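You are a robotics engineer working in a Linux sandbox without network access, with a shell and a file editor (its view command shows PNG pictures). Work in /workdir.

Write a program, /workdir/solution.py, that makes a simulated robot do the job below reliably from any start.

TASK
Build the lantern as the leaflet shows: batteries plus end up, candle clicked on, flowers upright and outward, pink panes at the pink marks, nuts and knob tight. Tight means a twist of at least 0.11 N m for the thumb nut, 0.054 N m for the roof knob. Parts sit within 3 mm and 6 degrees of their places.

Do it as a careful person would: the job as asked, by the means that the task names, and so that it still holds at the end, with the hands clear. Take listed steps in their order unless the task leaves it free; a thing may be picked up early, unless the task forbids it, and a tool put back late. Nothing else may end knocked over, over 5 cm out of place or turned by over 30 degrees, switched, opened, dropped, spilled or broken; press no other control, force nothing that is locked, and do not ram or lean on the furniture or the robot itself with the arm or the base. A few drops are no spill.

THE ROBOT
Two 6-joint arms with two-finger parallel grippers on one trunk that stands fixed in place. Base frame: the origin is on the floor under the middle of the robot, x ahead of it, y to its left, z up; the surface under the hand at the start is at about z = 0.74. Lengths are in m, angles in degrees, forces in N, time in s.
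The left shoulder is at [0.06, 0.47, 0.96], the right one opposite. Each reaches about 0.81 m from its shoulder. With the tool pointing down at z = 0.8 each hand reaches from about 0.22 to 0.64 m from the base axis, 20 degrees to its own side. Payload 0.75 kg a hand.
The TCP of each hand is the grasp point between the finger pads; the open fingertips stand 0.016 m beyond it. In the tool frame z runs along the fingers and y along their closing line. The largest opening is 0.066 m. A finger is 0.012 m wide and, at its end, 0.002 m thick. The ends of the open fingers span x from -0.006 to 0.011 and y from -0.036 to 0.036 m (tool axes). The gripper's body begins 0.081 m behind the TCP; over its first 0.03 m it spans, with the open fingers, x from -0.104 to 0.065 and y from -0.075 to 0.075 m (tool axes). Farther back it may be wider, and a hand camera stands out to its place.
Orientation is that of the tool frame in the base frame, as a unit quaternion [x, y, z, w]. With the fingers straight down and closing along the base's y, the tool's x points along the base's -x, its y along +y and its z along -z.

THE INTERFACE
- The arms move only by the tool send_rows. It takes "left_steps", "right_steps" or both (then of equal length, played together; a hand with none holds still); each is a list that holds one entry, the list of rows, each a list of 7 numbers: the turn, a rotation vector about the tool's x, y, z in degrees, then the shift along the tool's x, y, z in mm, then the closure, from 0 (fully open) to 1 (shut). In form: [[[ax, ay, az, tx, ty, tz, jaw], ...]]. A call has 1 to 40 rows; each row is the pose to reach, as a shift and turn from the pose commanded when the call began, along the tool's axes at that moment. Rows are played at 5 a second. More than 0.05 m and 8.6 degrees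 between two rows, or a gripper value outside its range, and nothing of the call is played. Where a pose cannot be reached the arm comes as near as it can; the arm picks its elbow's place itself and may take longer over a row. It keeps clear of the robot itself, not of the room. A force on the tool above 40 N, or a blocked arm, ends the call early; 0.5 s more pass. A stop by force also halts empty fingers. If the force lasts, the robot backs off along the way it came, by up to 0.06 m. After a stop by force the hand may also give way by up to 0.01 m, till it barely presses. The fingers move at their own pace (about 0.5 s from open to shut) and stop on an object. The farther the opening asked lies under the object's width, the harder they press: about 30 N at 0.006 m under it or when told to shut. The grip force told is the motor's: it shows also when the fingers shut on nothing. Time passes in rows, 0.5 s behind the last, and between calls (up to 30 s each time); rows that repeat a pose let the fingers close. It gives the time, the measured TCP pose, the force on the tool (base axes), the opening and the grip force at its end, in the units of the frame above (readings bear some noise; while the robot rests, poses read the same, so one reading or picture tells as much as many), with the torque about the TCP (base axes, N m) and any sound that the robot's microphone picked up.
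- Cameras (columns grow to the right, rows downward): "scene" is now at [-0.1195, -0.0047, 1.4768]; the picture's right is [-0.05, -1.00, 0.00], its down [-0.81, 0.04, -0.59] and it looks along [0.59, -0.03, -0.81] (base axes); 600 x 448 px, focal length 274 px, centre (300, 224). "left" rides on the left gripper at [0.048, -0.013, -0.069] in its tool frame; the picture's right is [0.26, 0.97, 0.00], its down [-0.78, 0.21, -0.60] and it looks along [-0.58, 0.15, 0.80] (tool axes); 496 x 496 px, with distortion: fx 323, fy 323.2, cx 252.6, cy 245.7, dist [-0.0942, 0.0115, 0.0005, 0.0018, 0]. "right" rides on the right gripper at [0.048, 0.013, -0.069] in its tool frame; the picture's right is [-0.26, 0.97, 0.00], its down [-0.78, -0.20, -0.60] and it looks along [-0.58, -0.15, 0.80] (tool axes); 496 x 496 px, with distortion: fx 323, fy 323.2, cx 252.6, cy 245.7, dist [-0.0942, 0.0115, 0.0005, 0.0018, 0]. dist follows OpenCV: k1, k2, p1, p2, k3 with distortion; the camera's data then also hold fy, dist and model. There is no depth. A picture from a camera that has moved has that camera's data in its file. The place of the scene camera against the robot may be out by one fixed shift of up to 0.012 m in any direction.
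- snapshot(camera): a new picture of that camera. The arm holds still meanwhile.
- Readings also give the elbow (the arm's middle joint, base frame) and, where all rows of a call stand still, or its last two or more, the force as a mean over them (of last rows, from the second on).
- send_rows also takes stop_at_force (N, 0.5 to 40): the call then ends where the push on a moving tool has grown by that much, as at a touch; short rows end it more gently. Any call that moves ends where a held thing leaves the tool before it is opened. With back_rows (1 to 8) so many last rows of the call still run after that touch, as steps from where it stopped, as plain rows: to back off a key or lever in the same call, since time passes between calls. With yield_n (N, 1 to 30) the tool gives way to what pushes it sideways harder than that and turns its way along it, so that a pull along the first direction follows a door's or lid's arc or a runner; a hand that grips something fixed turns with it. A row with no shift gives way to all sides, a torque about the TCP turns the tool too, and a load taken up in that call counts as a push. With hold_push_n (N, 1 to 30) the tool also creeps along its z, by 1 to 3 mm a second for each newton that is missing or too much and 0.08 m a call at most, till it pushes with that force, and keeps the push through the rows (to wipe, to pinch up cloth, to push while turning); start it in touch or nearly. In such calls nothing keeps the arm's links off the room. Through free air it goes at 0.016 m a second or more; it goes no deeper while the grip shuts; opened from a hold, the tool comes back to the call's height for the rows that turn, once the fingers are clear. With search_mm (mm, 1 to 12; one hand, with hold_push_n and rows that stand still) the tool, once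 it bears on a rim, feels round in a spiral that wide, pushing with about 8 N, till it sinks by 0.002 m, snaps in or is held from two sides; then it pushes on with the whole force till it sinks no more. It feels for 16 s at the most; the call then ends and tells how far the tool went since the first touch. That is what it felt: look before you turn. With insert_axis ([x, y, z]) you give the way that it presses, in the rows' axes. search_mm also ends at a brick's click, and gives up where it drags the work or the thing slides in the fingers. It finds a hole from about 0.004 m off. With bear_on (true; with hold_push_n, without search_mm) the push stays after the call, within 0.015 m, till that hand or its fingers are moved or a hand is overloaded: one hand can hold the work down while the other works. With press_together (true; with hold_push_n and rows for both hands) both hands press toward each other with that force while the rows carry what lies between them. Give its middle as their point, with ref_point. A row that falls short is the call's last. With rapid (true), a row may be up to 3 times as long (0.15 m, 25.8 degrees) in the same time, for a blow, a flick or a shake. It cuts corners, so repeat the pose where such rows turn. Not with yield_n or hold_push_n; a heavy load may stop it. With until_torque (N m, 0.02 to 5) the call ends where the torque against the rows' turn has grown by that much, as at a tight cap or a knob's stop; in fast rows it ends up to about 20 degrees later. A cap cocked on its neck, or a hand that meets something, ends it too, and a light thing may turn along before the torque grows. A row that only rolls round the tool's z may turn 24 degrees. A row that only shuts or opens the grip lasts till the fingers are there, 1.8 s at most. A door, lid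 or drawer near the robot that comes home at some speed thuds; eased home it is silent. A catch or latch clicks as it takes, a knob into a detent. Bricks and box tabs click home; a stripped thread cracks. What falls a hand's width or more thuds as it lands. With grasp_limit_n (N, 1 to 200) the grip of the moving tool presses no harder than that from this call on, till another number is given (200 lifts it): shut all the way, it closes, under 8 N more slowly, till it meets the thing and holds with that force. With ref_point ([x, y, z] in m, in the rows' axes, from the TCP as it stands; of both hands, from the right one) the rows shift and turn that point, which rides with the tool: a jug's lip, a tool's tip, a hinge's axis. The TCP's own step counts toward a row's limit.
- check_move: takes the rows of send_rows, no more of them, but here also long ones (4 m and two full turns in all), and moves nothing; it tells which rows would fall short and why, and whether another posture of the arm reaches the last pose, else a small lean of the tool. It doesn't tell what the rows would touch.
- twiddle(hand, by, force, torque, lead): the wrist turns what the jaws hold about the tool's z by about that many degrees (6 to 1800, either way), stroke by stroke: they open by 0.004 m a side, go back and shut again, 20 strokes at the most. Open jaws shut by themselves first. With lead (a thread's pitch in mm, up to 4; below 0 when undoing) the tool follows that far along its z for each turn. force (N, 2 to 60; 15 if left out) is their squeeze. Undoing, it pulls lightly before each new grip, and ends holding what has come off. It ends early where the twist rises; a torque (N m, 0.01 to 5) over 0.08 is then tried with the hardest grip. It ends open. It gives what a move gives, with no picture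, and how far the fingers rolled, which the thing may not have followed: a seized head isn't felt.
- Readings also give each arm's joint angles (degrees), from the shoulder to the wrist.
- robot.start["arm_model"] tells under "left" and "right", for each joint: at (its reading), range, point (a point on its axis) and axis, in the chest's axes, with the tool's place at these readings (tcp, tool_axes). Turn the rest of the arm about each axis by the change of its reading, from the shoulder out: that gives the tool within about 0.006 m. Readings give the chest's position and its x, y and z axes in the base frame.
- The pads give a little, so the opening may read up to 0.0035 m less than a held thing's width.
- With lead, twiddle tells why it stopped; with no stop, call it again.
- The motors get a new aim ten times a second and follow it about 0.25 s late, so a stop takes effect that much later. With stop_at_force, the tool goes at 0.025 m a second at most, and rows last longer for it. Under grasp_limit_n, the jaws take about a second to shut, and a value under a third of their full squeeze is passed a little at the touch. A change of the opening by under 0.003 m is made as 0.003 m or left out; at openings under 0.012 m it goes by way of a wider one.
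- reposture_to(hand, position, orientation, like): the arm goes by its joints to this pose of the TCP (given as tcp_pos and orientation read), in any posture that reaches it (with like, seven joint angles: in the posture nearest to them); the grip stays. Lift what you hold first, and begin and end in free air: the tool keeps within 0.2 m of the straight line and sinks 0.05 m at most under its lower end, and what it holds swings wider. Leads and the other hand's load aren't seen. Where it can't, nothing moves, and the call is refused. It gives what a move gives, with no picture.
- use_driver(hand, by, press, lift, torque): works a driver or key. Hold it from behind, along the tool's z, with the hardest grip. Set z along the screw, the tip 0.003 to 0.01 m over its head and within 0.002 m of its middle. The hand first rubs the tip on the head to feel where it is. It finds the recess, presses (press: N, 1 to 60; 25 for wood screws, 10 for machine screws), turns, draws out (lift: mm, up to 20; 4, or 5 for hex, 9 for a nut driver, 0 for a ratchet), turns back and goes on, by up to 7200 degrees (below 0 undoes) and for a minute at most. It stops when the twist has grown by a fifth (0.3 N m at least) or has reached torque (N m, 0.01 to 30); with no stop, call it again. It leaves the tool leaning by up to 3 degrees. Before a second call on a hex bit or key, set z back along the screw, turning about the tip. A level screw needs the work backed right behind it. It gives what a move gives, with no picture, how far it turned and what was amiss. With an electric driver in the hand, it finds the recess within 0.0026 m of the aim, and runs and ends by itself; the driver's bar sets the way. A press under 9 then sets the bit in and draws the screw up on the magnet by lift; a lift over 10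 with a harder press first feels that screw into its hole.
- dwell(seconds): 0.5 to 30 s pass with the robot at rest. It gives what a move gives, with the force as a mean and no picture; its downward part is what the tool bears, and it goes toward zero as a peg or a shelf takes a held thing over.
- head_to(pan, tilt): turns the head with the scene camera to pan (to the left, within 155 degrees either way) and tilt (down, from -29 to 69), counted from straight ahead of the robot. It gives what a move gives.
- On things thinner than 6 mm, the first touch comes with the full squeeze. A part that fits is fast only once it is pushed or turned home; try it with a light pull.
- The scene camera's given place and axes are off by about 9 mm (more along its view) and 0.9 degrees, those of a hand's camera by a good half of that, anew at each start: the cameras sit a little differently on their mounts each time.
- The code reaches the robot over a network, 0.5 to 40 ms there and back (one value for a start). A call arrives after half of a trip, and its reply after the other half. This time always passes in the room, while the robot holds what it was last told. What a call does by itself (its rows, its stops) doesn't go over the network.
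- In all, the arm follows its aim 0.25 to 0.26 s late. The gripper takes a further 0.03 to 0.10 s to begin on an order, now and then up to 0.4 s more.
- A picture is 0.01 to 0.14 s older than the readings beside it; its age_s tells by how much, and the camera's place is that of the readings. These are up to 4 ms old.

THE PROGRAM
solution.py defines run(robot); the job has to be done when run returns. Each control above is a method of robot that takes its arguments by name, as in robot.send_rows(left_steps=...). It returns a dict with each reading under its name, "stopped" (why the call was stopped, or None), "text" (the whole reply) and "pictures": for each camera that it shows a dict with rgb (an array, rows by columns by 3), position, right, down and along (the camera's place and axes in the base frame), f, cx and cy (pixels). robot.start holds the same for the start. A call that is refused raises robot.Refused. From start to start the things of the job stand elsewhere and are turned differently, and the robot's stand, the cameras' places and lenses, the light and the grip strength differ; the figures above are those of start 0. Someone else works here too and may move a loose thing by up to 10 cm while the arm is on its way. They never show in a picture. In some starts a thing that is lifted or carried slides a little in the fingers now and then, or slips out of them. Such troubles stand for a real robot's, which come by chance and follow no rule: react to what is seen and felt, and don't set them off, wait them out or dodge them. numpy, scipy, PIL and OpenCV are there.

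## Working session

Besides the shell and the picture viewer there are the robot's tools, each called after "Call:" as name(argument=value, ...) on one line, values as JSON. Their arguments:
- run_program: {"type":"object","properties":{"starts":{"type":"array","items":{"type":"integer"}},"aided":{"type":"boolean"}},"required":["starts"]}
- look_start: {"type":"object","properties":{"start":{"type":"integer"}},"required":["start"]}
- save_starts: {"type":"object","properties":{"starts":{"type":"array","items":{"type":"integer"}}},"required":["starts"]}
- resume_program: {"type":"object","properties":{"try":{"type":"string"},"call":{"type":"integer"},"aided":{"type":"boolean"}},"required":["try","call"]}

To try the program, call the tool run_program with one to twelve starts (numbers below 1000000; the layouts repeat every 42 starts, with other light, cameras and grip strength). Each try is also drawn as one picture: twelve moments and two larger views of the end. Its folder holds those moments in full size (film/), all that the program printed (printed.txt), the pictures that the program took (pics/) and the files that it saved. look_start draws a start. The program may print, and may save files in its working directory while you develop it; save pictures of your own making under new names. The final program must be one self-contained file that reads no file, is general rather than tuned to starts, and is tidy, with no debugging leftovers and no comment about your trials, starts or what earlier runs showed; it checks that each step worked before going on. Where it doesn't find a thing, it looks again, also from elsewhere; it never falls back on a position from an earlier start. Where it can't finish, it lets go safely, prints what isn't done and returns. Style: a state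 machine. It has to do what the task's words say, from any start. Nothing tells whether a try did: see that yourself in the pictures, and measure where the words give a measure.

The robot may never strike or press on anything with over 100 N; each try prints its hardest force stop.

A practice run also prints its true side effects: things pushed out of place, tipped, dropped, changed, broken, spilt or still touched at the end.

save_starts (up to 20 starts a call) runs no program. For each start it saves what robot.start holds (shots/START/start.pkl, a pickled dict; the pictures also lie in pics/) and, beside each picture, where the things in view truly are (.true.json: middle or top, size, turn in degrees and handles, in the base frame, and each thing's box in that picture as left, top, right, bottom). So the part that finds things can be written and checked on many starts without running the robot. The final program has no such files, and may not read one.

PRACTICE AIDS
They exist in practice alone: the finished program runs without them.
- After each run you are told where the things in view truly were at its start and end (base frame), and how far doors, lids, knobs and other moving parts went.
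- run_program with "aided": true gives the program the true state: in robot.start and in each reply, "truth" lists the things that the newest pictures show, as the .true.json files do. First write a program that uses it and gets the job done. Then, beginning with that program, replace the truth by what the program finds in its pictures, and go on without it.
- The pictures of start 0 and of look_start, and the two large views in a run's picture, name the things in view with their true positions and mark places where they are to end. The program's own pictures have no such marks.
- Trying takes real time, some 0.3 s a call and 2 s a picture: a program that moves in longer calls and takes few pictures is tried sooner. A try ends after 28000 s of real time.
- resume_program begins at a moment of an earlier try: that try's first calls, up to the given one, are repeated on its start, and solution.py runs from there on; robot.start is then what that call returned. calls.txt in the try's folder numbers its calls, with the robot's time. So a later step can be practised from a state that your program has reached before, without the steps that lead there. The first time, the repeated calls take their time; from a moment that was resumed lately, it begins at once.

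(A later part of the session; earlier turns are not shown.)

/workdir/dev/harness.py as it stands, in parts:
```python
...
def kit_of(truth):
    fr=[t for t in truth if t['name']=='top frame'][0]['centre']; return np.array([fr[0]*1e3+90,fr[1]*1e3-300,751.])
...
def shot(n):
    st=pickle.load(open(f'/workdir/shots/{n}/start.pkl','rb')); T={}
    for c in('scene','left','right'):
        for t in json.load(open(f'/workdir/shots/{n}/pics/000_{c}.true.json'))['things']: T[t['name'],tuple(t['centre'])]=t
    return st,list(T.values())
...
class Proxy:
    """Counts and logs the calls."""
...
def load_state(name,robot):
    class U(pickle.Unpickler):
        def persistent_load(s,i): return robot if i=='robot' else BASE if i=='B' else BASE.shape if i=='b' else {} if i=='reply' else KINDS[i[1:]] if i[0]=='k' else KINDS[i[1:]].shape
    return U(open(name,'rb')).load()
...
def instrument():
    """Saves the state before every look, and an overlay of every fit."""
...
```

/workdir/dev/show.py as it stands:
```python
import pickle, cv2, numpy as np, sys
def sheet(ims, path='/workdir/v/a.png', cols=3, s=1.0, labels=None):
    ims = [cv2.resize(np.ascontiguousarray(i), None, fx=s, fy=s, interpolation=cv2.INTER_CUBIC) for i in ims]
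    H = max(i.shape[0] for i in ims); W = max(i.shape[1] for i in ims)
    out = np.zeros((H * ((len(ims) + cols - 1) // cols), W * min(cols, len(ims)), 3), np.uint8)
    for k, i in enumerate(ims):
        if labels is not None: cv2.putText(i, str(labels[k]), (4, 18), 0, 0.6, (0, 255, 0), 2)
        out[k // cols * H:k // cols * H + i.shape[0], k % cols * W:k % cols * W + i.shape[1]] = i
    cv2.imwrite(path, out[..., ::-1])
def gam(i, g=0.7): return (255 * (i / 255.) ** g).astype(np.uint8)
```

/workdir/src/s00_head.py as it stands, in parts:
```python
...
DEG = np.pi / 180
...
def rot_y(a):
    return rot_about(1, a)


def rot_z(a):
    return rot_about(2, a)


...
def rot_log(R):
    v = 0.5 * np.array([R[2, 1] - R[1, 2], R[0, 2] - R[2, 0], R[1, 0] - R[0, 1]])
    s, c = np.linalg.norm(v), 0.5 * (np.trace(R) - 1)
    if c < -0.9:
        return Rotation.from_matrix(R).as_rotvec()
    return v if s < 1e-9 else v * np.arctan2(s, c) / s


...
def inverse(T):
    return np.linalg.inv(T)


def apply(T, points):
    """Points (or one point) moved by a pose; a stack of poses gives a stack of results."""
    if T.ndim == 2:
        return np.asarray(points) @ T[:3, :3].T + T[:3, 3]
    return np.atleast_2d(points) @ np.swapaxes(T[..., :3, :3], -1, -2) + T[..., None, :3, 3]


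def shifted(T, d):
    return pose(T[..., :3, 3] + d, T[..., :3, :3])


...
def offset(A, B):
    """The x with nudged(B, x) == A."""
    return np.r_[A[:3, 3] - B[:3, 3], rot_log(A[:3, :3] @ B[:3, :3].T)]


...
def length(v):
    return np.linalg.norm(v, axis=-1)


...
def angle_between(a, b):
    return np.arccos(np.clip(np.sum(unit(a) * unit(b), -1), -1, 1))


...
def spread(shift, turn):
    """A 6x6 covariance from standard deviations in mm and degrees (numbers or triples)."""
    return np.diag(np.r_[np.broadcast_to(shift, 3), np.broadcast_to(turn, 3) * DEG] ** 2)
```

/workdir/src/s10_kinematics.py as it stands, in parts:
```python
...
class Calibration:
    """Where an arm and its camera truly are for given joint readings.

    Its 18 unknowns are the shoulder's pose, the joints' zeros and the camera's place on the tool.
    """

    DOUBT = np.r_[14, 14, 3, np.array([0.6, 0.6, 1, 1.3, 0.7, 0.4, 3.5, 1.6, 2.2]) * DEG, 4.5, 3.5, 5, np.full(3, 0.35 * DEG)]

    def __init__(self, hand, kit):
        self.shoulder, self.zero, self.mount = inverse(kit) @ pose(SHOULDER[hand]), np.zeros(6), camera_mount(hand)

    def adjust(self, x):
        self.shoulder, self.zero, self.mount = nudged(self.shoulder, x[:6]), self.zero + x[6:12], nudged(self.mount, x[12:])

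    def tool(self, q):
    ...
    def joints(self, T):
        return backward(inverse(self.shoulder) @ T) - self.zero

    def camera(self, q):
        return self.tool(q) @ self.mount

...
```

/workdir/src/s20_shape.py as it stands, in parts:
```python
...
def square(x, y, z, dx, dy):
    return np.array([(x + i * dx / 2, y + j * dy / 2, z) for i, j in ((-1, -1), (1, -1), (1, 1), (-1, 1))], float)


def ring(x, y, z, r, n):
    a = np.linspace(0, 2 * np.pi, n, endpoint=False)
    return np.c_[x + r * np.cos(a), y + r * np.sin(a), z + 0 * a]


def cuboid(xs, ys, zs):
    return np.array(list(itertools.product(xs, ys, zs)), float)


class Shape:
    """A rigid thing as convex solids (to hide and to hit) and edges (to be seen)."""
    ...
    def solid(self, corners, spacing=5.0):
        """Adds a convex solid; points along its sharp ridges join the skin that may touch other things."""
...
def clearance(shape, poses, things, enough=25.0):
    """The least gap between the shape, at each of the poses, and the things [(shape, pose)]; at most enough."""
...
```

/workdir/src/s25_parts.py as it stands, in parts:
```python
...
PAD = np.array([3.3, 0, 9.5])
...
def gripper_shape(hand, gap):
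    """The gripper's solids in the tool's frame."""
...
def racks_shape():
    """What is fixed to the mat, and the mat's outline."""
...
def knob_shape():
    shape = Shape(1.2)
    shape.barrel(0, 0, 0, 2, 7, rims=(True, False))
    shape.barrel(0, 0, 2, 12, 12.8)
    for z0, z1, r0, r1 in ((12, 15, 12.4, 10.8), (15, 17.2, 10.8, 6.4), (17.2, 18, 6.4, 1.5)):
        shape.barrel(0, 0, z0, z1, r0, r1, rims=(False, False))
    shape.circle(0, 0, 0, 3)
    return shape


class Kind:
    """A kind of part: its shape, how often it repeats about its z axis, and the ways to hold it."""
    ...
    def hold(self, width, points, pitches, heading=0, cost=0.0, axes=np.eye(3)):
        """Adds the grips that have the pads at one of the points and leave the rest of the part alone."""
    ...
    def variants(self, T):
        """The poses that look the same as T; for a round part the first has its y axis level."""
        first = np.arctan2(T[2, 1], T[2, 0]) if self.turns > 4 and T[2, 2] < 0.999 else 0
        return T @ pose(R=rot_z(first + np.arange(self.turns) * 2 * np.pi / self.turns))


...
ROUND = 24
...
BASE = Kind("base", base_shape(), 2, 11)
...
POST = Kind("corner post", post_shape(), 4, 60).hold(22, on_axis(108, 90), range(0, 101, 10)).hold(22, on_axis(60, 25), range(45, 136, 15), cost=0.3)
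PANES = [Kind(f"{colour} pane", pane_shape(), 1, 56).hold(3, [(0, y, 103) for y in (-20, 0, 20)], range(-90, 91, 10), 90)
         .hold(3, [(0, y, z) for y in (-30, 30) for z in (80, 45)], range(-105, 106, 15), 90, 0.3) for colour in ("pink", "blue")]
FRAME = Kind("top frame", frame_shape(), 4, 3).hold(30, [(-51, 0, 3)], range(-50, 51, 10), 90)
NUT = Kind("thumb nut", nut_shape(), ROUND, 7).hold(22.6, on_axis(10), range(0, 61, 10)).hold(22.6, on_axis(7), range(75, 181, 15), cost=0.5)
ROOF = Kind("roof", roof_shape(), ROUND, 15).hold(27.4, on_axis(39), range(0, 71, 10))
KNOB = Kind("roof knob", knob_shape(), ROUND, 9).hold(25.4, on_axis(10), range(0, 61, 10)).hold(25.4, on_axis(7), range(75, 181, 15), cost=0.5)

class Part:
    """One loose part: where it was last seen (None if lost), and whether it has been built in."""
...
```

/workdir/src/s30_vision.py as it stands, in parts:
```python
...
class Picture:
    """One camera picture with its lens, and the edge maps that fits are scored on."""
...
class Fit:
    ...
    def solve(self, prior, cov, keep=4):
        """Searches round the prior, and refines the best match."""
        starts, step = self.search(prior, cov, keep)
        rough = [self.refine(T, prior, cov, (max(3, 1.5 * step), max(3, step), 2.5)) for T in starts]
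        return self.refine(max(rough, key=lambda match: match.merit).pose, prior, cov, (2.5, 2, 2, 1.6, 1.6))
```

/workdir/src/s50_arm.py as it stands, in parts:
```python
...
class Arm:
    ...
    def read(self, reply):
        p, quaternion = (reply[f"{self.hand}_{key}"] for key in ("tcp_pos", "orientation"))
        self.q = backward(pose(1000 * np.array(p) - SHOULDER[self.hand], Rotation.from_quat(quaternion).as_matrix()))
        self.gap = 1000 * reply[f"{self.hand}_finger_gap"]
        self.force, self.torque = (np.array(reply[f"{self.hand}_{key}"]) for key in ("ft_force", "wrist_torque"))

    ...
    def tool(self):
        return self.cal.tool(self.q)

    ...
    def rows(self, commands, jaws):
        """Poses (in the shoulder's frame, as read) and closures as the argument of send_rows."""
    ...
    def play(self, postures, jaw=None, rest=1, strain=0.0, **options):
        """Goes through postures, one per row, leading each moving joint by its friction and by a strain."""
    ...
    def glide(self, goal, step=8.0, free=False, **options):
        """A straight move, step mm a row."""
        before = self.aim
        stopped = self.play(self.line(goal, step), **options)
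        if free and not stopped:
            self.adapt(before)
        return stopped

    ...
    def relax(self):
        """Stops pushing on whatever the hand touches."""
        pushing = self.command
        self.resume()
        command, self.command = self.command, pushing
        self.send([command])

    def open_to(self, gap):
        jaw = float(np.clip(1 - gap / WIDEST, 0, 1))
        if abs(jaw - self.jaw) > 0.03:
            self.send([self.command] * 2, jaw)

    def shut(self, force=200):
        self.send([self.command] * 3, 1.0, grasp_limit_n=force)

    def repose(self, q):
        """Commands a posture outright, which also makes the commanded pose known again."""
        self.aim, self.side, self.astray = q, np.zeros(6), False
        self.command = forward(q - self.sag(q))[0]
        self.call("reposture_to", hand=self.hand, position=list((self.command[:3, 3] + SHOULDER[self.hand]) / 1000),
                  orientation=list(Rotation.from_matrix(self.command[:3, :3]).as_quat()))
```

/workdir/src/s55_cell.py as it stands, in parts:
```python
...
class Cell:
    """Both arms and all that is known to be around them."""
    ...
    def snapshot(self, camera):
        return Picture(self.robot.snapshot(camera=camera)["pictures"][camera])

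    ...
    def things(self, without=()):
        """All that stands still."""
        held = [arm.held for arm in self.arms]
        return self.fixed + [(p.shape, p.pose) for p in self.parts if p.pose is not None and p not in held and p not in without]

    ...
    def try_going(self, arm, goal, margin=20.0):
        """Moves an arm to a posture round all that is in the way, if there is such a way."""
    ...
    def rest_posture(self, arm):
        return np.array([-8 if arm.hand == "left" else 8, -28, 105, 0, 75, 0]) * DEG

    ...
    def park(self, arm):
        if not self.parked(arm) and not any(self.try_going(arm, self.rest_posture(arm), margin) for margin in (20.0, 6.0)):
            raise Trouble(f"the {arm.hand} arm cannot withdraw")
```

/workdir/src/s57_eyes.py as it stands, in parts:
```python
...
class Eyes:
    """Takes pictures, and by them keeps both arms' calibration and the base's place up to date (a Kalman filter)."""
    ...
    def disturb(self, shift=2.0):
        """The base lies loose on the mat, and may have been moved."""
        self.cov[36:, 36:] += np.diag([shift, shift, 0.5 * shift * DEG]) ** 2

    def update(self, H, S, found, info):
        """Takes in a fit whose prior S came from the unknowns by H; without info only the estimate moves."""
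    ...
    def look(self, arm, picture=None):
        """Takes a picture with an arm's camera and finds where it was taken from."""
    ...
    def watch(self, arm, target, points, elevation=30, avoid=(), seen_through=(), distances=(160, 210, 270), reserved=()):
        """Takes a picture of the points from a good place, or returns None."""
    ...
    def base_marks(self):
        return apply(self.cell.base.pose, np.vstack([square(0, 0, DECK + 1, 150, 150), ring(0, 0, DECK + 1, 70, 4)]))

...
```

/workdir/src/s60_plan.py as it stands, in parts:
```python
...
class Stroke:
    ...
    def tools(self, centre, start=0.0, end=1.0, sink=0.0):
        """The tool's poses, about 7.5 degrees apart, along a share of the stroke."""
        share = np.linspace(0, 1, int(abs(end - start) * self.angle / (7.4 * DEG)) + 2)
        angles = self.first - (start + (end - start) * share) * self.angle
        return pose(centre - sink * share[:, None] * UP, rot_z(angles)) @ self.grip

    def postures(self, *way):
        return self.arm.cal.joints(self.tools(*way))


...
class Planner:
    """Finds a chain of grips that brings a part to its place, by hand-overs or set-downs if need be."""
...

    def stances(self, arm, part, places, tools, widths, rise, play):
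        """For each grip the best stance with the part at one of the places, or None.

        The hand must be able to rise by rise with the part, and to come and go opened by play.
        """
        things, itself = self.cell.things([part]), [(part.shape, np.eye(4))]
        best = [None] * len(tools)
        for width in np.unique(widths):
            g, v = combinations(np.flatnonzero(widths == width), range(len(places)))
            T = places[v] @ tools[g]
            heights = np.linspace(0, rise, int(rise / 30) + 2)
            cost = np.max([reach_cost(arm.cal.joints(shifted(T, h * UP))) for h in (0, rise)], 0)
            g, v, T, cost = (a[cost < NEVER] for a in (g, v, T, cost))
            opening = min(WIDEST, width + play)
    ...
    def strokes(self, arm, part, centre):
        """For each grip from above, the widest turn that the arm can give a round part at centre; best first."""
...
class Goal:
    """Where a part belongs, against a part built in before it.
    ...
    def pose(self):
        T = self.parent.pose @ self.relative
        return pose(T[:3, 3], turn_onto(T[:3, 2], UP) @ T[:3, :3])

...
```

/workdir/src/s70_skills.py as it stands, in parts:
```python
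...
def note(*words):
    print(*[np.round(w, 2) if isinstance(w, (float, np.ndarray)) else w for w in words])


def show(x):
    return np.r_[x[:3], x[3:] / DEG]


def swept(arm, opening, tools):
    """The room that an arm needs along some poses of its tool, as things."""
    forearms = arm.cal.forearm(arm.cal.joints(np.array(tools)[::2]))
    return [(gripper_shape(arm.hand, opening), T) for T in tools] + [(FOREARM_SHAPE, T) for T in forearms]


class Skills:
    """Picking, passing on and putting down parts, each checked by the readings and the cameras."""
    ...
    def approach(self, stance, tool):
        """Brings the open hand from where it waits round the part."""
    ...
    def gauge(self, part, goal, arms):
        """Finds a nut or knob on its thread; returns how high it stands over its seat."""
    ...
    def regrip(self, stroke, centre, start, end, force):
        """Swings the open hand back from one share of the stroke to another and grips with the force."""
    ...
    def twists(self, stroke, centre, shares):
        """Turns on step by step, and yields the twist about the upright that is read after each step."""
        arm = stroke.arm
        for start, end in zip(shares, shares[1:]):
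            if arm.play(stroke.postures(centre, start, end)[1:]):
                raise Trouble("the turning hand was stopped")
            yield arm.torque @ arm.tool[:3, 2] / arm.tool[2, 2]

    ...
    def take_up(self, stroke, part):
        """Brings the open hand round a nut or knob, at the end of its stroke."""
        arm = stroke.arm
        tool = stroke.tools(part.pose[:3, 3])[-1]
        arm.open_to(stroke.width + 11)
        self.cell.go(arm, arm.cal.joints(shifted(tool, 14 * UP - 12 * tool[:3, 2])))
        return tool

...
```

View /workdir/v/a.png

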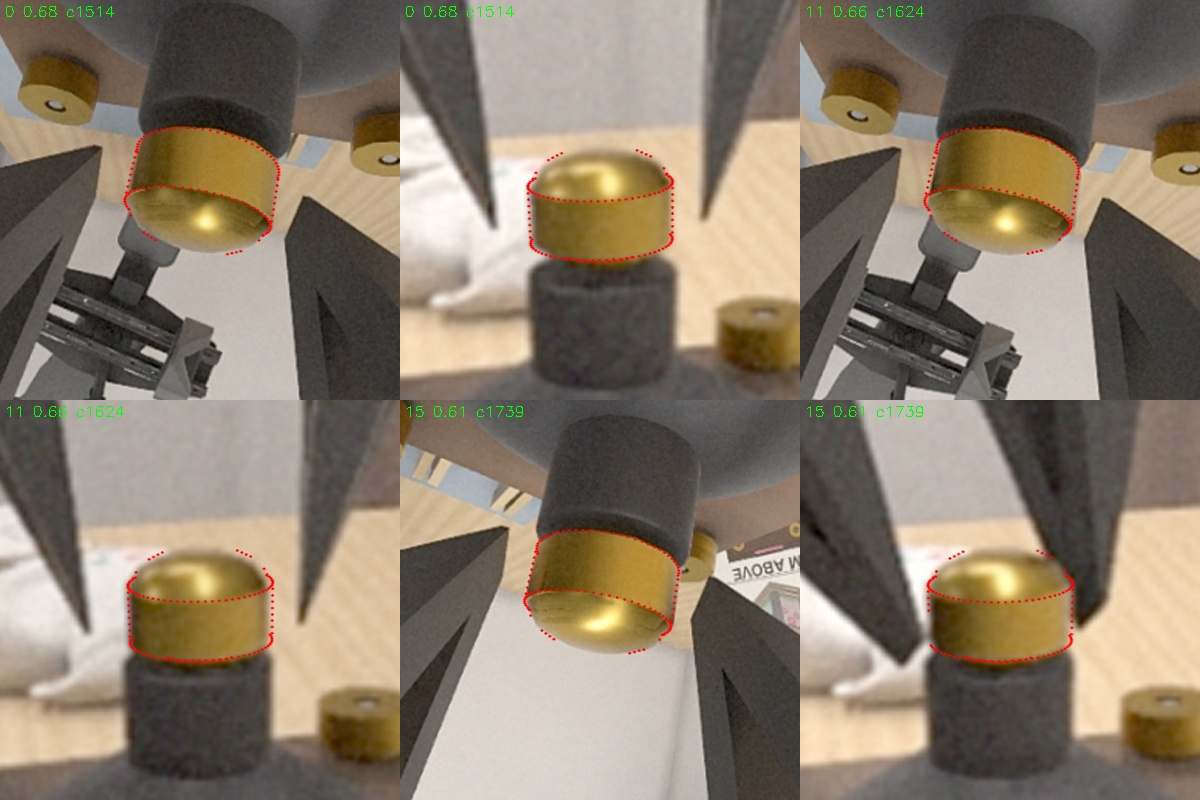

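```bash
cd /workdir; python3 - <<'E'
s=open('src/s25_parts.py').read()
s=s.replace("((12, 15, 12.4, 10.8), (15, 17.2, 10.8, 6.4), (17.2, 18, 6.4, 1.5))","((12, 14.6, 11, 9.6), (14.6, 16.7, 9.6, 5.6), (16.7, 17.5, 5.6, 1.5))")
s=s.replace('''KNOB = Kind''','''NECK = Kind("roof", ROOF.shape, ROUND, 15).hold(27.4, [(2, 0, 37), (2, 0, 38)], range(70, 96, 5))
KNOB = Kind''')
open('src/s25_parts.py','w').write(s)
s=open('src/s60_plan.py').read()
s=s.replace("def stances(self, arm, part, places, tools, widths, rise, play):","def stances(self, arm, part, places, tools, widths, rise, play, reserved=()):")
s=s.replace("things, itself = self.cell.things([part]), [(part.shape, np.eye(4))]","things, itself = self.cell.things([part]) + list(reserved), [(part.shape, np.eye(4))]")
open('src/s60_plan.py','w').write(s)
E
cd dev; cat > t.py <<'E'
from harness import *
cell,eyes,J,kit=load_state(f'/workdir/runs/033_start4/ck1624.pkl',None)
pl=Planner(cell)
part=[p for p in cell.parts if p.kind is KNOB][0]; roof=[p for p in cell.parts if p.kind is ROOF][0]
print(len(NECK.tools), [ (round(angle_between(T[:3,2],-UP)/DEG), T[2,0].round(1), apply(T,PAD).round(1)) for T in NECK.tools])
c=part.pose[:3,3]
for arm in cell.arms:
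    stroke=pl.strokes(arm,part,c)[0]; print(arm.hand,stroke.first/DEG,stroke.angle/DEG)
    for a,b in ((0,1),(0,.4),(.3,.7),(.6,1)):
        res=swept(arm,stroke.width+11,stroke.tools(c,a,b))
        S=[s for s in pl.stances(arm.partner,roof,ROOF.variants(roof.pose),NECK.tools,NECK.widths,0,12,res) if s]
        print(a,b,[(round(s.cost,1),round(angle_between(s.tool[:3,2],-UP)/DEG),round(np.arctan2(s.tool[1,2],s.tool[0,2])/DEG),clearance(gripper_shape(s.arm.hand,27),s.tool,res)[0].round(1)) for s in S])
E
python3 t.py
```

```text
22 [(70, np.float64(-0.9), array([ 2.,  0., 37.])), (70, np.float64(0.9), array([ 2.,  0., 37.])), (75, np.float64(-1.0), array([ 2.,  0., 37.])), (75, np.float64(1.0), array([ 2.,  0., 37.])), (80, np.float64(-1.0), array([ 2.,  0., 37.])), (80, np.float64(1.0), array([ 2.,  0., 37.])), (85, np.float64(-1.0), array([ 2.,  0., 37.])), (85, np.float64(1.0), array([ 2.,  0., 37.])), (90, np.float64(-1.0), array([ 2.,  0., 37.])), (90, np.float64(1.0), array([ 2.,  0., 37.])), (95, np.float64(-1.0), array([ 2.,  0., 37.])), (70, np.float64(-0.9), array([ 2.,  0., 38.])), (70, np.float64(0.9), array([ 2.,  0., 38.])), (75, np.float64(-1.0), array([ 2.,  0., 38.])), (75, np.float64(1.0), array([ 2.,  0., 38.])), (80, np.float64(-1.0), array([ 2.,  0., 38.])), (80, np.float64(1.0), array([ 2.,  0., 38.])), (85, np.float64(-1.0), array([ 2.,  0., 38.])), (85, np.float64(1.0), array([ 2.,  0., 38.])), (90, np.float64(-1.0), array([ 2.,  0., 38.])), (90, np.float64(1.0), array([ 2.,  0., 38.])), (95, np.float64(-1.0), array([ 2.,  0., 38.]))]
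left 360.0 97.49999999999999
0 1 [(np.float64(3.2), 80, 92, np.float64(0.4))]
0 0.4 [(np.float64(2.2), 75, 62, np.float64(1.9)), (np.float64(2.8), 80, 92, np.float64(1.3)), (np.float64(2.9), 85, 77, np.float64(0.8)), (np.float64(2.5), 75, 62, np.float64(1.6)), (np.float64(2.9), 80, 92, np.float64(0.9)), (np.float64(2.9), 90, 77, np.float64(1.4))]
0.3 0.7 [(np.float64(2.2), 75, 32, np.float64(1.9)), (np.float64(3.2), 80, 92, np.float64(0.4)), (np.float64(2.4), 75, 32, np.float64(1.6))]
0.6 1 [(np.float64(2.3), 75, 2, np.float64(1.7)), (np.float64(2.9), 80, 2, np.float64(3.2)), (np.float64(3.0), 85, 17, np.float64(0.7)), (np.float64(2.5), 75, 2, np.float64(1.6)), (np.float64(2.5), 80, 2, np.float64(2.3)), (np.float64(3.0), 90, 17, np.float64(1.8))]
right 97.49999999999999 97.49999999999999
0 1 []
0 0.4 [(np.float64(2.4), 75, 2, np.float64(1.9)), (np.float64(2.9), 80, 2, np.float64(2.7)), (np.float64(3.4), 85, -28, np.float64(0.5)), (np.float64(2.9), 75, 2, np.float64(1.0)), (np.float64(2.5), 80, 2, np.float64(2.3)), (np.float64(3.7), 90, -103, np.float64(0.6))]
0.3 0.7 [(np.float64(2.3), 75, -28, np.float64(1.8)), (np.float64(2.8), 75, -28, np.float64(0.9))]
0.6 1 [(np.float64(2.3), 75, -73, np.float64(1.5)), (np.float64(2.7), 80, -88, np.float64(1.7)), (np.float64(3.1), 85, -73, np.float64(0.7)), (np.float64(2.7), 75, -73, np.float64(1.1)), (np.float64(3.0), 80, -88, np.float64(0.7)), (np.float64(2.9), 85, -73, np.float64(1.0))]
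```

```bash
cd /workdir; cat > solution.py <<'E'
import sys; sys.path.insert(0, '/workdir/dev')
from harness import *
def run(robot):
    robot=Proxy(robot,1624); instrument()
    cell,eyes,J,kit=load_state(f'/workdir/runs/033_start4/ck1624.pkl',robot)
    pl=Planner(cell); sk=Skills(cell,eyes,pl)
    part=[p for p in cell.parts if p.kind is KNOB][0]; roof=[p for p in cell.parts if p.kind is ROOF][0]
    goal=Goal(KNOB,roof,pose((0,0,46.8)),8.4,4.5,11)
    def tr():
        y={t['name'][-4:]:t['yaw'] for t in robot.truth}
        return y.get('rame'),y.get('roof'),y.get('knob'),(y.get('knob',0)-y.get('roof',0)+180)%360-180
    stroke = min((s for arm in cell.arms for s in pl.strokes(arm, part, goal.pose[:3, 3])[:1]), key=lambda s: s.cost)
    arm = stroke.arm; other=arm.partner; centre=part.pose[:3,3]
    shares = 0.8 + np.arange(-5, 6) * min(0.1, 3 * DEG / stroke.angle)
    sk.regrip(stroke, centre, 1, shares[0], 0)
    idle=list(sk.twists(stroke, centre, shares)); note('idle',np.array(idle)); idle=np.median(idle)
    res=swept(arm,stroke.width+11,stroke.tools(centre,.6,1))
    S=[s for s in pl.stances(other,roof,ROOF.variants(roof.pose),NECK.tools,NECK.widths,0,12,res) if s]
    st=max(S,key=lambda s:clearance(gripper_shape(s.arm.hand,27),s.tool,res)[0])
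    other.open_to(st.opening); note(cell.try_going(other,other.cal.joints(shifted(st.tool,45*st.way)),10))
    eyes.look(other); sk.approach(st,st.tool); other.shut(); note('gap',other.gap); sk.gauge(part,goal,cell.arms); note(tr())
    for rep in range(2):
        sk.regrip(stroke, centre, shares[-1], shares[0], 200)
        for a,b in zip(shares,shares[1:]):
            arm.play(stroke.postures(centre, a,b)[1:])
            eyes.look(arm.partner)
            note(arm.torque @ arm.tool[:3, 2] / arm.tool[2, 2]-idle,arm.torque,arm.force,other.torque,tr())
        arm.relax(); arm.open_to(stroke.width + 11)
        note('height',sk.gauge(part,goal,cell.arms),tr())
E
```

```text
(no output)
```

Call:
resume_program(try="033_start4", call=1624, aided=true)

```text
start 4: the program ran to its end; ended at 3039 s after 73 calls; force stops 0; side effects: lan roof is still touched; picture: runs/034_start4/film.png
truly, at the start (base frame, m): battery holder middle [0.405, -0.15, 0.774], turned -90.0 degrees; battery middle [0.605, -0.13, 0.765], turned 124.0 degrees; battery middle [0.415, -0.339, 0.776], turned -174.0 degrees; corner post middle [0.545, 0.15, 0.811], turned -90.0 degrees; corner post middle [0.545, 0.21, 0.811], turned -90.0 degrees; corner post middle [0.545, 0.27, 0.811], turned -90.0 degrees; corner post middle [0.545, 0.33, 0.811], turned -90.0 degrees; pink flower pane middle [0.553, -0.18, 0.807], turned -90.0 degrees; blue flower pane middle [0.553, -0.31, 0.807], turned -90.0 degrees; pink flower pane middle [0.483, -0.18, 0.807], turned -90.0 degrees; blue flower pane middle [0.483, -0.31, 0.807], turned -90.0 degrees; top frame middle [0.39, 0.3, 0.768], turned -90.0 degrees; lantern roof middle [0.312, 0.159, 0.778], turned -95.0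 degrees; candle middle [0.405, -0.245, 0.793], turned 90.0 degrees; thumb nut middle [0.326, -0.091, 0.757], turned -140.0 degrees; thumb nut middle [0.261, -0.213, 0.746], turned 106.0 degrees
truly, at the end (base frame, m): corner post middle [0.44, 0.045, 0.827], turned -90.0 degrees; corner post middle [0.444, -0.056, 0.827], turned -87.0 degrees; pink flower pane middle [0.441, -0.005, 0.829], turned -87.0 degrees; top frame middle [0.492, -0.003, 0.89], turned 2.0 degrees; lantern roof middle [0.493, -0.002, 0.915], turned 9.0 degrees; thumb nut middle [0.54, 0.048, 0.899], turned -53.0 degrees; thumb nut middle [0.544, -0.052, 0.899], turned 165.0 degrees; thumb nut middle [0.44, 0.045, 0.899], turned 31.0 degrees; roof knob middle [0.493, -0.002, 0.942], turned 24.0 degrees; lantern base middle [0.492, -0.003, 0.828], turned -88.0 degrees; lantern work board middle [0.436, 0.0, 0.754], turned -90.0 degrees; lantern leaflet middle [0.769, -0.006, 0.873], turned -98.0 degrees
idle [-0.04 -0.01 -0.08 -0.07 -0.04 -0.03 -0.04 -0.02 -0.05 -0.  ]
True
  approach miss [0.97 0.54 0.82]
gap 26.5
(2.0, 15.0, 37.0, 22.0)
-0.02 [ 0.07 -0.24  0.15] [-7.3  6.5 -0.5] [-0.15 -0.01 -0.06] (2.0, 15.0, 35.0, 20.0)
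-0.05 [ 0.04 -0.26  0.13] [-8.1  6.  -0.2] [-0.1   0.   -0.16] (2.0, 15.0, 32.0, 17.0)
-0.04 [-0.03 -0.27  0.13] [-7.7  4.9 -0.1] [-0.06 -0.05 -0.17] (2.0, 15.0, 30.0, 15.0)
0.19 [ 0.   -0.19  0.3 ] [-8.   7.2 -0.2] [-0.08 -0.04 -0.27] (2.0, 15.0, 29.0, 14.0)
0.24 [ 0.02 -0.2   0.37] [-7.1  5.7  0.5] [-0.04 -0.03 -0.37] (2.0, 15.0, 29.0, 14.0)
0.32 [ 0.04 -0.18  0.43] [-9.   6.8  0. ] [-0.03 -0.01 -0.37] (2.0, 13.0, 27.0, 14.0)
0.35 [-0.02 -0.18  0.46] [-8.1  6.3  0.5] [ 0.   -0.03 -0.43] (2.0, 11.0, 26.0, 15.0)
0.44 [-0.01 -0.15  0.53] [-9.8  6.  -0.6] [ 0.   -0.03 -0.39] (2.0, 10.0, 24.0, 14.0)
0.34 [ 0.03 -0.16  0.43] [-9.8  6.5  1. ] [ 0.01 -0.03 -0.32] (2.0, 9.0, 24.0, 15.0)
0.28 [ 0.03 -0.15  0.36] [-10.3   8.    0.8] [-0.03 -0.05 -0.32] (2.0, 9.0, 24.0, 15.0)
height 0.63 (2.0, 9.0, 24.0, 15.0)
0.11 [ 0.04 -0.16  0.21] [-7.3  6.4 -0.7] [-0.12 -0.06 -0.21] (2.0, 10.0, 24.0, 14.0)
0.11 [ 0.01 -0.18  0.22] [-7.7  6.8 -0.3] [-0.03 -0.07 -0.25] (2.0, 10.0, 24.0, 14.0)
0.05 [ 0.01 -0.22  0.19] [-7.5  6.3 -0.9] [-0.06 -0.02 -0.22] (2.0, 9.0, 24.0, 15.0)
0.01 [ 0.02 -0.2   0.14] [-6.6  5.6  0.2] [-0.05 -0.03 -0.15] (2.0, 9.0, 24.0, 15.0)
0.04 [ 0.03 -0.25  0.21] [-8.7  7.6 -0.4] [-0.03  0.03 -0.1 ] (2.0, 9.0, 24.0, 15.0)
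0.2 [-0.03 -0.23  0.35] [-8.9  5.3 -0.1] [-0.02  0.09 -0.23] (2.0, 9.0, 24.0, 15.0)
0.25 [-0.01 -0.26  0.42] [-10.5   6.8  -0.5] [ 0.02  0.03 -0.31] (2.0, 9.0, 24.0, 15.0)
0.33 [ 0.03 -0.19  0.45] [-8.7  6.4 -0.3] [ 0.    0.04 -0.34] (2.0, 9.0, 24.0, 15.0)
0.28 [ 0.05 -0.09  0.32] [-8.   6.3  0.8] [-0.03  0.08 -0.15] (2.0, 9.0, 24.0, 15.0)
0.25 [ 0.06 -0.2   0.38] [-10.1   7.8  -0.1] [-0.06  0.06 -0.26] (2.0, 9.0, 24.0, 15.0)
height 0.48 (2.0, 9.0, 24.0, 15.0)
```

```bash
cd /workdir
cat > solution.py <<'E'
import sys; sys.path.insert(0, '/workdir/dev')
from harness import *
def run(robot):
    robot=Proxy(robot,1300)
    cell,eyes,J,kit=load_state(f'/workdir/runs/029_start4/ck1300.pkl',robot)
    pl=Planner(cell); sk=Skills(cell,eyes,pl)
    for part in [p for p in cell.parts if p.kind is NUT][::-1][:3]:
        def tr():
            f=[t['yaw'] for t in robot.truth if t['name']=='top frame']+[np.nan]; n=[t['yaw'] for t in robot.truth if t['name']=='thumb nut' and length(np.array(t['centre'])*1e3-kit-part.middle)<15]+[np.nan]
            return f[0],n[0]-f[0]
        goal=Goal(NUT,cell.base,inverse(cell.base.pose)@part.pose,11.2,7,11)
        stroke = min((s for arm in cell.arms for s in pl.strokes(arm, part, goal.pose[:3, 3])[:1]), key=lambda s: s.cost)
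        arm, centre = stroke.arm, part.pose[:3, 3]
        note("  stroke", arm.hand, stroke.first / DEG, stroke.angle / DEG, angle_between(stroke.grip[:3, 2], -UP) / DEG)
        tool = sk.take_up(stroke, part)
        marks = np.vstack([apply(part.pose, ring(0, 0, 6, 11, 8)), eyes.base_marks()])
        side = eyes.watch(arm.partner, centre - 30 * UP, marks, 15, seen_through=[part], reserved=swept(arm, 40, stroke.tools(centre)[::2]))
        sk.gauge(part,goal,cell.arms); centre=part.pose[:3,3]; note(tr())
        arm.glide(stroke.tools(part.pose[:3, 3])[-1], 3.0, free=True)
        shares = 0.5 + np.arange(-5, 6) * min(0.1, 4 * DEG / stroke.angle)
        sk.regrip(stroke, centre, 1, shares[0], 0)
        def est(): return np.array([arm.torque @ arm.tool[:3, 2] / arm.tool[2, 2], (arm.torque+np.cross(arm.tool[:3,3]-centre,arm.force)/1000)[2]])
        idle=[]
        for a,b in zip(shares,shares[1:]):
            arm.play(stroke.postures(centre, a,b)[1:]); idle.append(est())
        print(np.array(idle).T); idle=np.median(idle,0)
        for rep in range(2):
            sk.regrip(stroke, centre, shares[-1], shares[0], 200); rows=[]
            for a,b in zip(shares,shares[1:]):
                arm.play(stroke.postures(centre, a,b)[1:],rest=2)
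                eyes.disturb(2); eyes.look(arm.partner)
                rows.append([*(est()-idle),*tr()])
            print(np.array(rows).T)
            arm.open_to(stroke.width + 11)
            sk.gauge(part,goal,cell.arms); centre=part.pose[:3,3]
        arm.glide(shifted(arm.cal.tool(arm.aim), 14 * UP - 12 * tool[:3, 2]), 5.0, free=True)
E
```

```text
(no output)
```

Call:
resume_program(try="029_start4", call=1300, aided=true)

```text
start 4: the program ran to its end; ended at 2583 s after 220 calls; force stops 0; side effects: none; picture: runs/035_start4/film.png
truly, at the start (base frame, m): battery holder middle [0.405, -0.15, 0.774], turned -90.0 degrees; battery middle [0.605, -0.13, 0.765], turned 124.0 degrees; battery middle [0.415, -0.339, 0.776], turned -174.0 degrees; corner post middle [0.545, 0.15, 0.811], turned -90.0 degrees; corner post middle [0.545, 0.21, 0.811], turned -90.0 degrees; corner post middle [0.545, 0.27, 0.811], turned -90.0 degrees; corner post middle [0.545, 0.33, 0.811], turned -90.0 degrees; pink flower pane middle [0.553, -0.18, 0.807], turned -90.0 degrees; blue flower pane middle [0.553, -0.31, 0.807], turned -90.0 degrees; pink flower pane middle [0.483, -0.18, 0.807], turned -90.0 degrees; blue flower pane middle [0.483, -0.31, 0.807], turned -90.0 degrees; top frame middle [0.39, 0.3, 0.768], turned -90.0 degrees; lantern roof middle [0.312, 0.159, 0.778], turned -95.0 degrees; candle middle [0.405, -0.245, 0.793], turned 90.0 degrees; thumb nut middle [0.326, -0.091, 0.757], turned -140.0 degrees; thumb nut middle [0.261, -0.213, 0.746], turned 106.0 degrees
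truly, at the end (base frame, m): corner post middle [0.545, 0.05, 0.827], turned -91.0 degrees; corner post middle [0.543, -0.05, 0.827], turned 89.0 degrees; corner post middle [0.445, 0.052, 0.827], turned -94.0 degrees; corner post middle [0.443, -0.048, 0.827], turned -91.0 degrees; pink flower pane middle [0.444, 0.003, 0.829], turned -91.0 degrees; blue flower pane middle [0.496, 0.05, 0.829], turned 179.0 degrees; pink flower pane middle [0.544, 0.0, 0.829], turned 89.0 degrees; blue flower pane middle [0.493, -0.049, 0.829], turned -1.0 degrees; top frame middle [0.494, 0.002, 0.89], turned -1.0 degrees; lantern roof middle [0.312, 0.159, 0.778], turned -95.0 degrees; thumb nut middle [0.443, -0.048, 0.899], turned -69.0 degrees; thumb nut middle [0.545, 0.05, 0.899], turned -59.0 degrees; thumb nut middle [0.543, -0.05, 0.899], turned 157.0 degrees; thumb nut middle [0.445, 0.052, 0.899], turned 22.0 degrees; roof knob middle [0.369, -0.314, 0.76], turned 110.0 degrees; lantern base middle [0.494, 0.001, 0.828], turned -91.0 degrees
  stroke left 390.0 150.0 10.0
(2.0, 29.0)
[[-0.03  0.    0.03  0.02 -0.    0.01  0.04  0.   -0.   -0.04]
 [-0.    0.04  0.02  0.03  0.02  0.02  0.03  0.    0.01 -0.05]]
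[[ 0.18  0.15  0.01  0.03  0.12  0.2   0.14  0.25  0.14  0.16]
 [ 0.19  0.15  0.03  0.04  0.12  0.21  0.19  0.36  0.16  0.2 ]
 [ 2.    2.    2.    2.    2.    2.    0.    0.    0.    0.  ]
 [29.   29.   29.   29.   29.   28.   27.   26.   25.   25.  ]]
[[ 0.26  0.21  0.17  0.09  0.08  0.07  0.09  0.18  0.27  0.23]
 [ 0.25  0.22  0.17  0.09  0.09  0.05  0.1   0.21  0.31  0.27]
 [ 0.    0.    0.    0.    0.    0.   -1.   -1.   -1.   -1.  ]
 [24.   24.   23.   23.   23.   23.   23.   23.   23.   22.  ]]
  stroke right 450.0 97.5 40.0
(-1.0, 162.0)
[[-0.06 -0.07 -0.   -0.08 -0.08 -0.04 -0.03 -0.06 -0.03 -0.02]
 [ 0.07  0.01  0.01 -0.03 -0.06  0.02  0.06  0.02  0.14  0.1 ]]
[[  0.09   0.14   0.18   0.25   0.12   0.11   0.04  -0.01   0.05   0.19]
 [  0.1    0.2    0.19   0.18   0.13   0.12   0.02   0.04   0.12   0.27]
 [ -1.    -1.    -1.    -1.    -1.    -1.    -1.    -1.    -1.    -1.  ]
 [163.   162.   161.   160.   160.   159.   159.   159.   159.   159.  ]]
[[ -0.     0.12   0.15   0.2    0.14   0.1    0.06   0.05   0.1    0.19]
 [  0.09   0.14   0.23   0.26   0.11   0.09   0.14   0.08  -0.     0.22]
 [ -1.    -1.    -1.    -1.    -1.    -1.    -1.    -1.    -1.    -1.  ]
 [160.   160.   159.   159.   158.   158.   158.   158.   158.   158.  ]]
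  stroke left 375.0 112.5 40.0
(-1.0, -55.0)
[[-0.   -0.07 -0.05 -0.07 -0.04 -0.05 -0.03 -0.07 -0.06 -0.01]
 [ 0.09  0.01  0.02  0.   -0.   -0.    0.02  0.01  0.06  0.09]]
[[  0.11   0.05   0.02  -0.06   0.1    0.15   0.17   0.09   0.16  -0.01]
 [  0.21   0.16   0.08   0.03   0.1    0.22   0.2    0.17   0.25   0.18]
 [ -1.    -1.    -1.    -1.    -1.    -1.    -1.    -1.    -1.    -1.  ]
 [-55.   -55.   -55.   -55.   -55.   -56.   -56.   -56.   -56.   -56.  ]]
[[  0.13   0.07   0.06   0.     0.06   0.14   0.17   0.17   0.12   0.08]
 [  0.21   0.17   0.12   0.04   0.07   0.19   0.17   0.22   0.26   0.24]
 [ -1.    -1.    -1.    -1.    -1.    -1.    -1.    -1.    -1.    -1.  ]
 [-56.   -57.   -57.   -57.   -57.   -57.   -57.   -57.   -57.   -58.  ]]
```

```bash
cd /workdir/dev
cat > t.py <<'E'
from harness import *
ims=[shot(n)[0]['pictures']['scene']['rgb'][70:310,20:520] for n in (1,2,3,7,11,16,22,27,33,38,41,45)]
sheet(ims,cols=3,s=1.0,labels=(1,2,3,7,11,16,22,27,33,38,41,45))
E
python3 t.py
```

```text
(no output)
```

View /workdir/v/a.png

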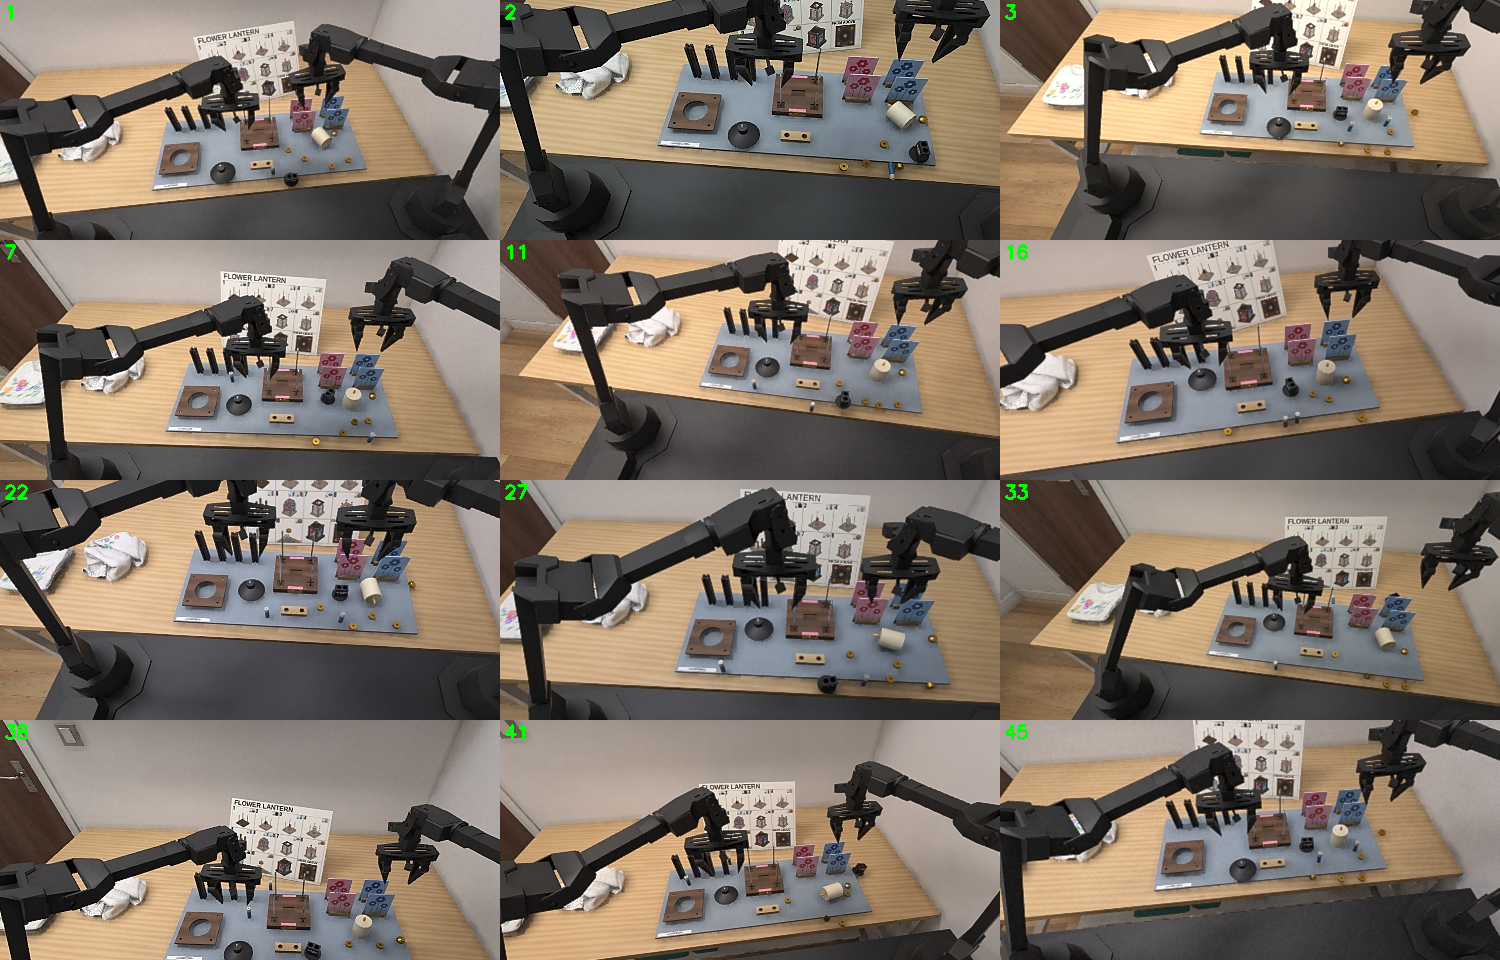

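```bash
cd /workdir/dev; cat > t.py <<'E'
from harness import *
def racked():
    return ([Part(POST, pose((65, 150 + 60 * k, 0))) for k in range(4)] + [Part(FRAME, pose((-90, 300, 14)))]
            + [Part(kind, pose((x + 2.4, y, 0), rot_y(-2.4 * DEG))) for x in (3, 73) for kind, y in zip(PANES, (-180, -310))])
group=[(racks_shape(),np.eye(4)),(BASE.shape,np.eye(4))]+[(p.shape,p.pose) for p in racked()]
E=[]
for n in range(48):
    st,T=shot(n); p=Picture(st['pictures']['scene']); kit=kit_of(T); t=time.time()
    fit=Fit([(p,p.told,[])],group)
    m=max((fit.solve(pose((x,y,751)),spread((25,25,6),(.7,.7,1.5)),4) for x in (440,520) for y in (-90,-10,70)),key=lambda m:m.share)
    E.append(np.r_[show(offset(m.pose,pose(kit))),m.share,time.time()-t])
E=np.array(E); print(E.mean(0),E.std(0),np.abs(E).max(0),E[:,6].min(),sep='\n')
E
python3 t.py
```

```text
[ 3.94  1.98  0.74  0.07  0.04 -0.04  0.59  0.53]
[ 8.76 12.18  7.15  0.33  0.17  0.53  0.04  0.02]
[34.66 33.36 19.82  0.65  0.64  1.29  0.66  0.59]
0.4647193148424146
```

```bash
cd /workdir; python3 - <<'E'
s=open('src/s10_kinematics.py').read()
s=s.replace("DOUBT = np.r_[14, 14, 3,","DOUBT = np.r_[15, 15, 3,")
open('src/s10_kinematics.py','w').write(s)
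s=open('src/s25_parts.py').read()
s+='''

def racked_parts():
    """The parts that come in their own stands on the mat."""
    return ([Part(POST, pose((65, 150 + 60 * k, 0))) for k in range(4)] + [Part(FRAME, pose((-90, 300, 14)))]
            + [Part(kind, pose((x + 2.4, y, 0), rot_y(-2.4 * DEG))) for x in (3, 73) for kind, y in zip(PANES, (-180, -310))])
'''
open('src/s25_parts.py','w').write(s)
E
cat > solution.py <<'E'
import sys; sys.path.insert(0, '/workdir/dev')
from harness import *
def find_kit(picture):
    group = [(racks_shape(), np.eye(4)), (BASE.shape, np.eye(4))] + [(part.shape, part.pose) for part in racked_parts()]
    fit = Fit([(picture, picture.told, [])], group)
    m=max((fit.solve(pose((x,y,751)),spread((25,25,6),(.7,.7,1.5)),4) for x in (440,520) for y in (-90,-10,70)),key=lambda m:m.share)
    return pose(np.r_[m.pose[:2,3],751],rot_z(rot_log(m.pose[:3,:3])[2]))
def run(robot):
    robot=Proxy(robot); truth={(t['name'],tuple(t['centre'])):t for t in robot.start['truth']}
    kit=find_kit(Picture(robot.start['pictures']['scene']))
    cell=Cell(robot,kit); cell.parts+=racked_parts(); eyes=Eyes(cell); out=[]
    look=Eyes.look
    def look2(self,arm,picture=None):
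        p=look(self,arm,picture); truth.update({(t['name'],tuple(t['centre'])):t for t in robot.truth or []})
        out.append(dict(hand=arm.hand,q=[a.q for a in cell.arms],gap=[a.gap for a in cell.arms],camera=p.camera,shares=p.shares,data=dict(rgb=cv2.imencode('.png',p.rgb)[1],f=p.focal[0],fy=p.focal[1],cx=p.centre[0],cy=p.centre[1],dist=p.dist,position=p.told[:3,3]/1000,right=p.told[:3,0],down=p.told[:3,1],along=p.told[:3,2])))
        return p
    Eyes.look=look2
    try:
        for a in cell.arms: eyes.look(a,Picture(robot.start['pictures'][a.hand]))
        for a in cell.arms: a.repose(cell.rest_posture(a))
        scene=robot.snapshot(camera='scene')['pictures']['scene']
        fog=Shape(); fog.solid(cuboid((-300,220),(-500,480),(0,100)),1e3); cell.fixed.append((fog,np.eye(4)))
        lid=Part(NUT,np.eye(4)); lid.shape=fog; cell.fixed.pop(); 
        for a,s in zip(cell.arms,(1,-1)):
            avoid=[]
            for e in (70,50):
                p=eyes.watch(a,(-30,0,30.),eyes.base_marks(),e,avoid,distances=(280,320),reserved=[(fog,np.eye(4))]); avoid.append((0,0,30)-p.camera[:3,3])
            for x,y in ((-150,100),(-150,320),(100,320),(110,110)):
                c=np.array([x,s*y,0.])
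                eyes.watch(a,c,square(*c,200,200),85,distances=(320,),reserved=[(fog,np.eye(4))])
            cell.park(a)
    finally:
        pickle.dump(dict(kit=kit,out=out,truth=list(truth.values()),scene=scene,start={k:v for k,v in robot.start.items() if k!='pictures'}),open('survey.pkl','wb'))
    print(' '.join('%s/%s'%tuple('-' if o['shares'][k] is None else int(100*o['shares'][k]) for k in (True,False)) for o in out))
E
```

```text
(no output)
```

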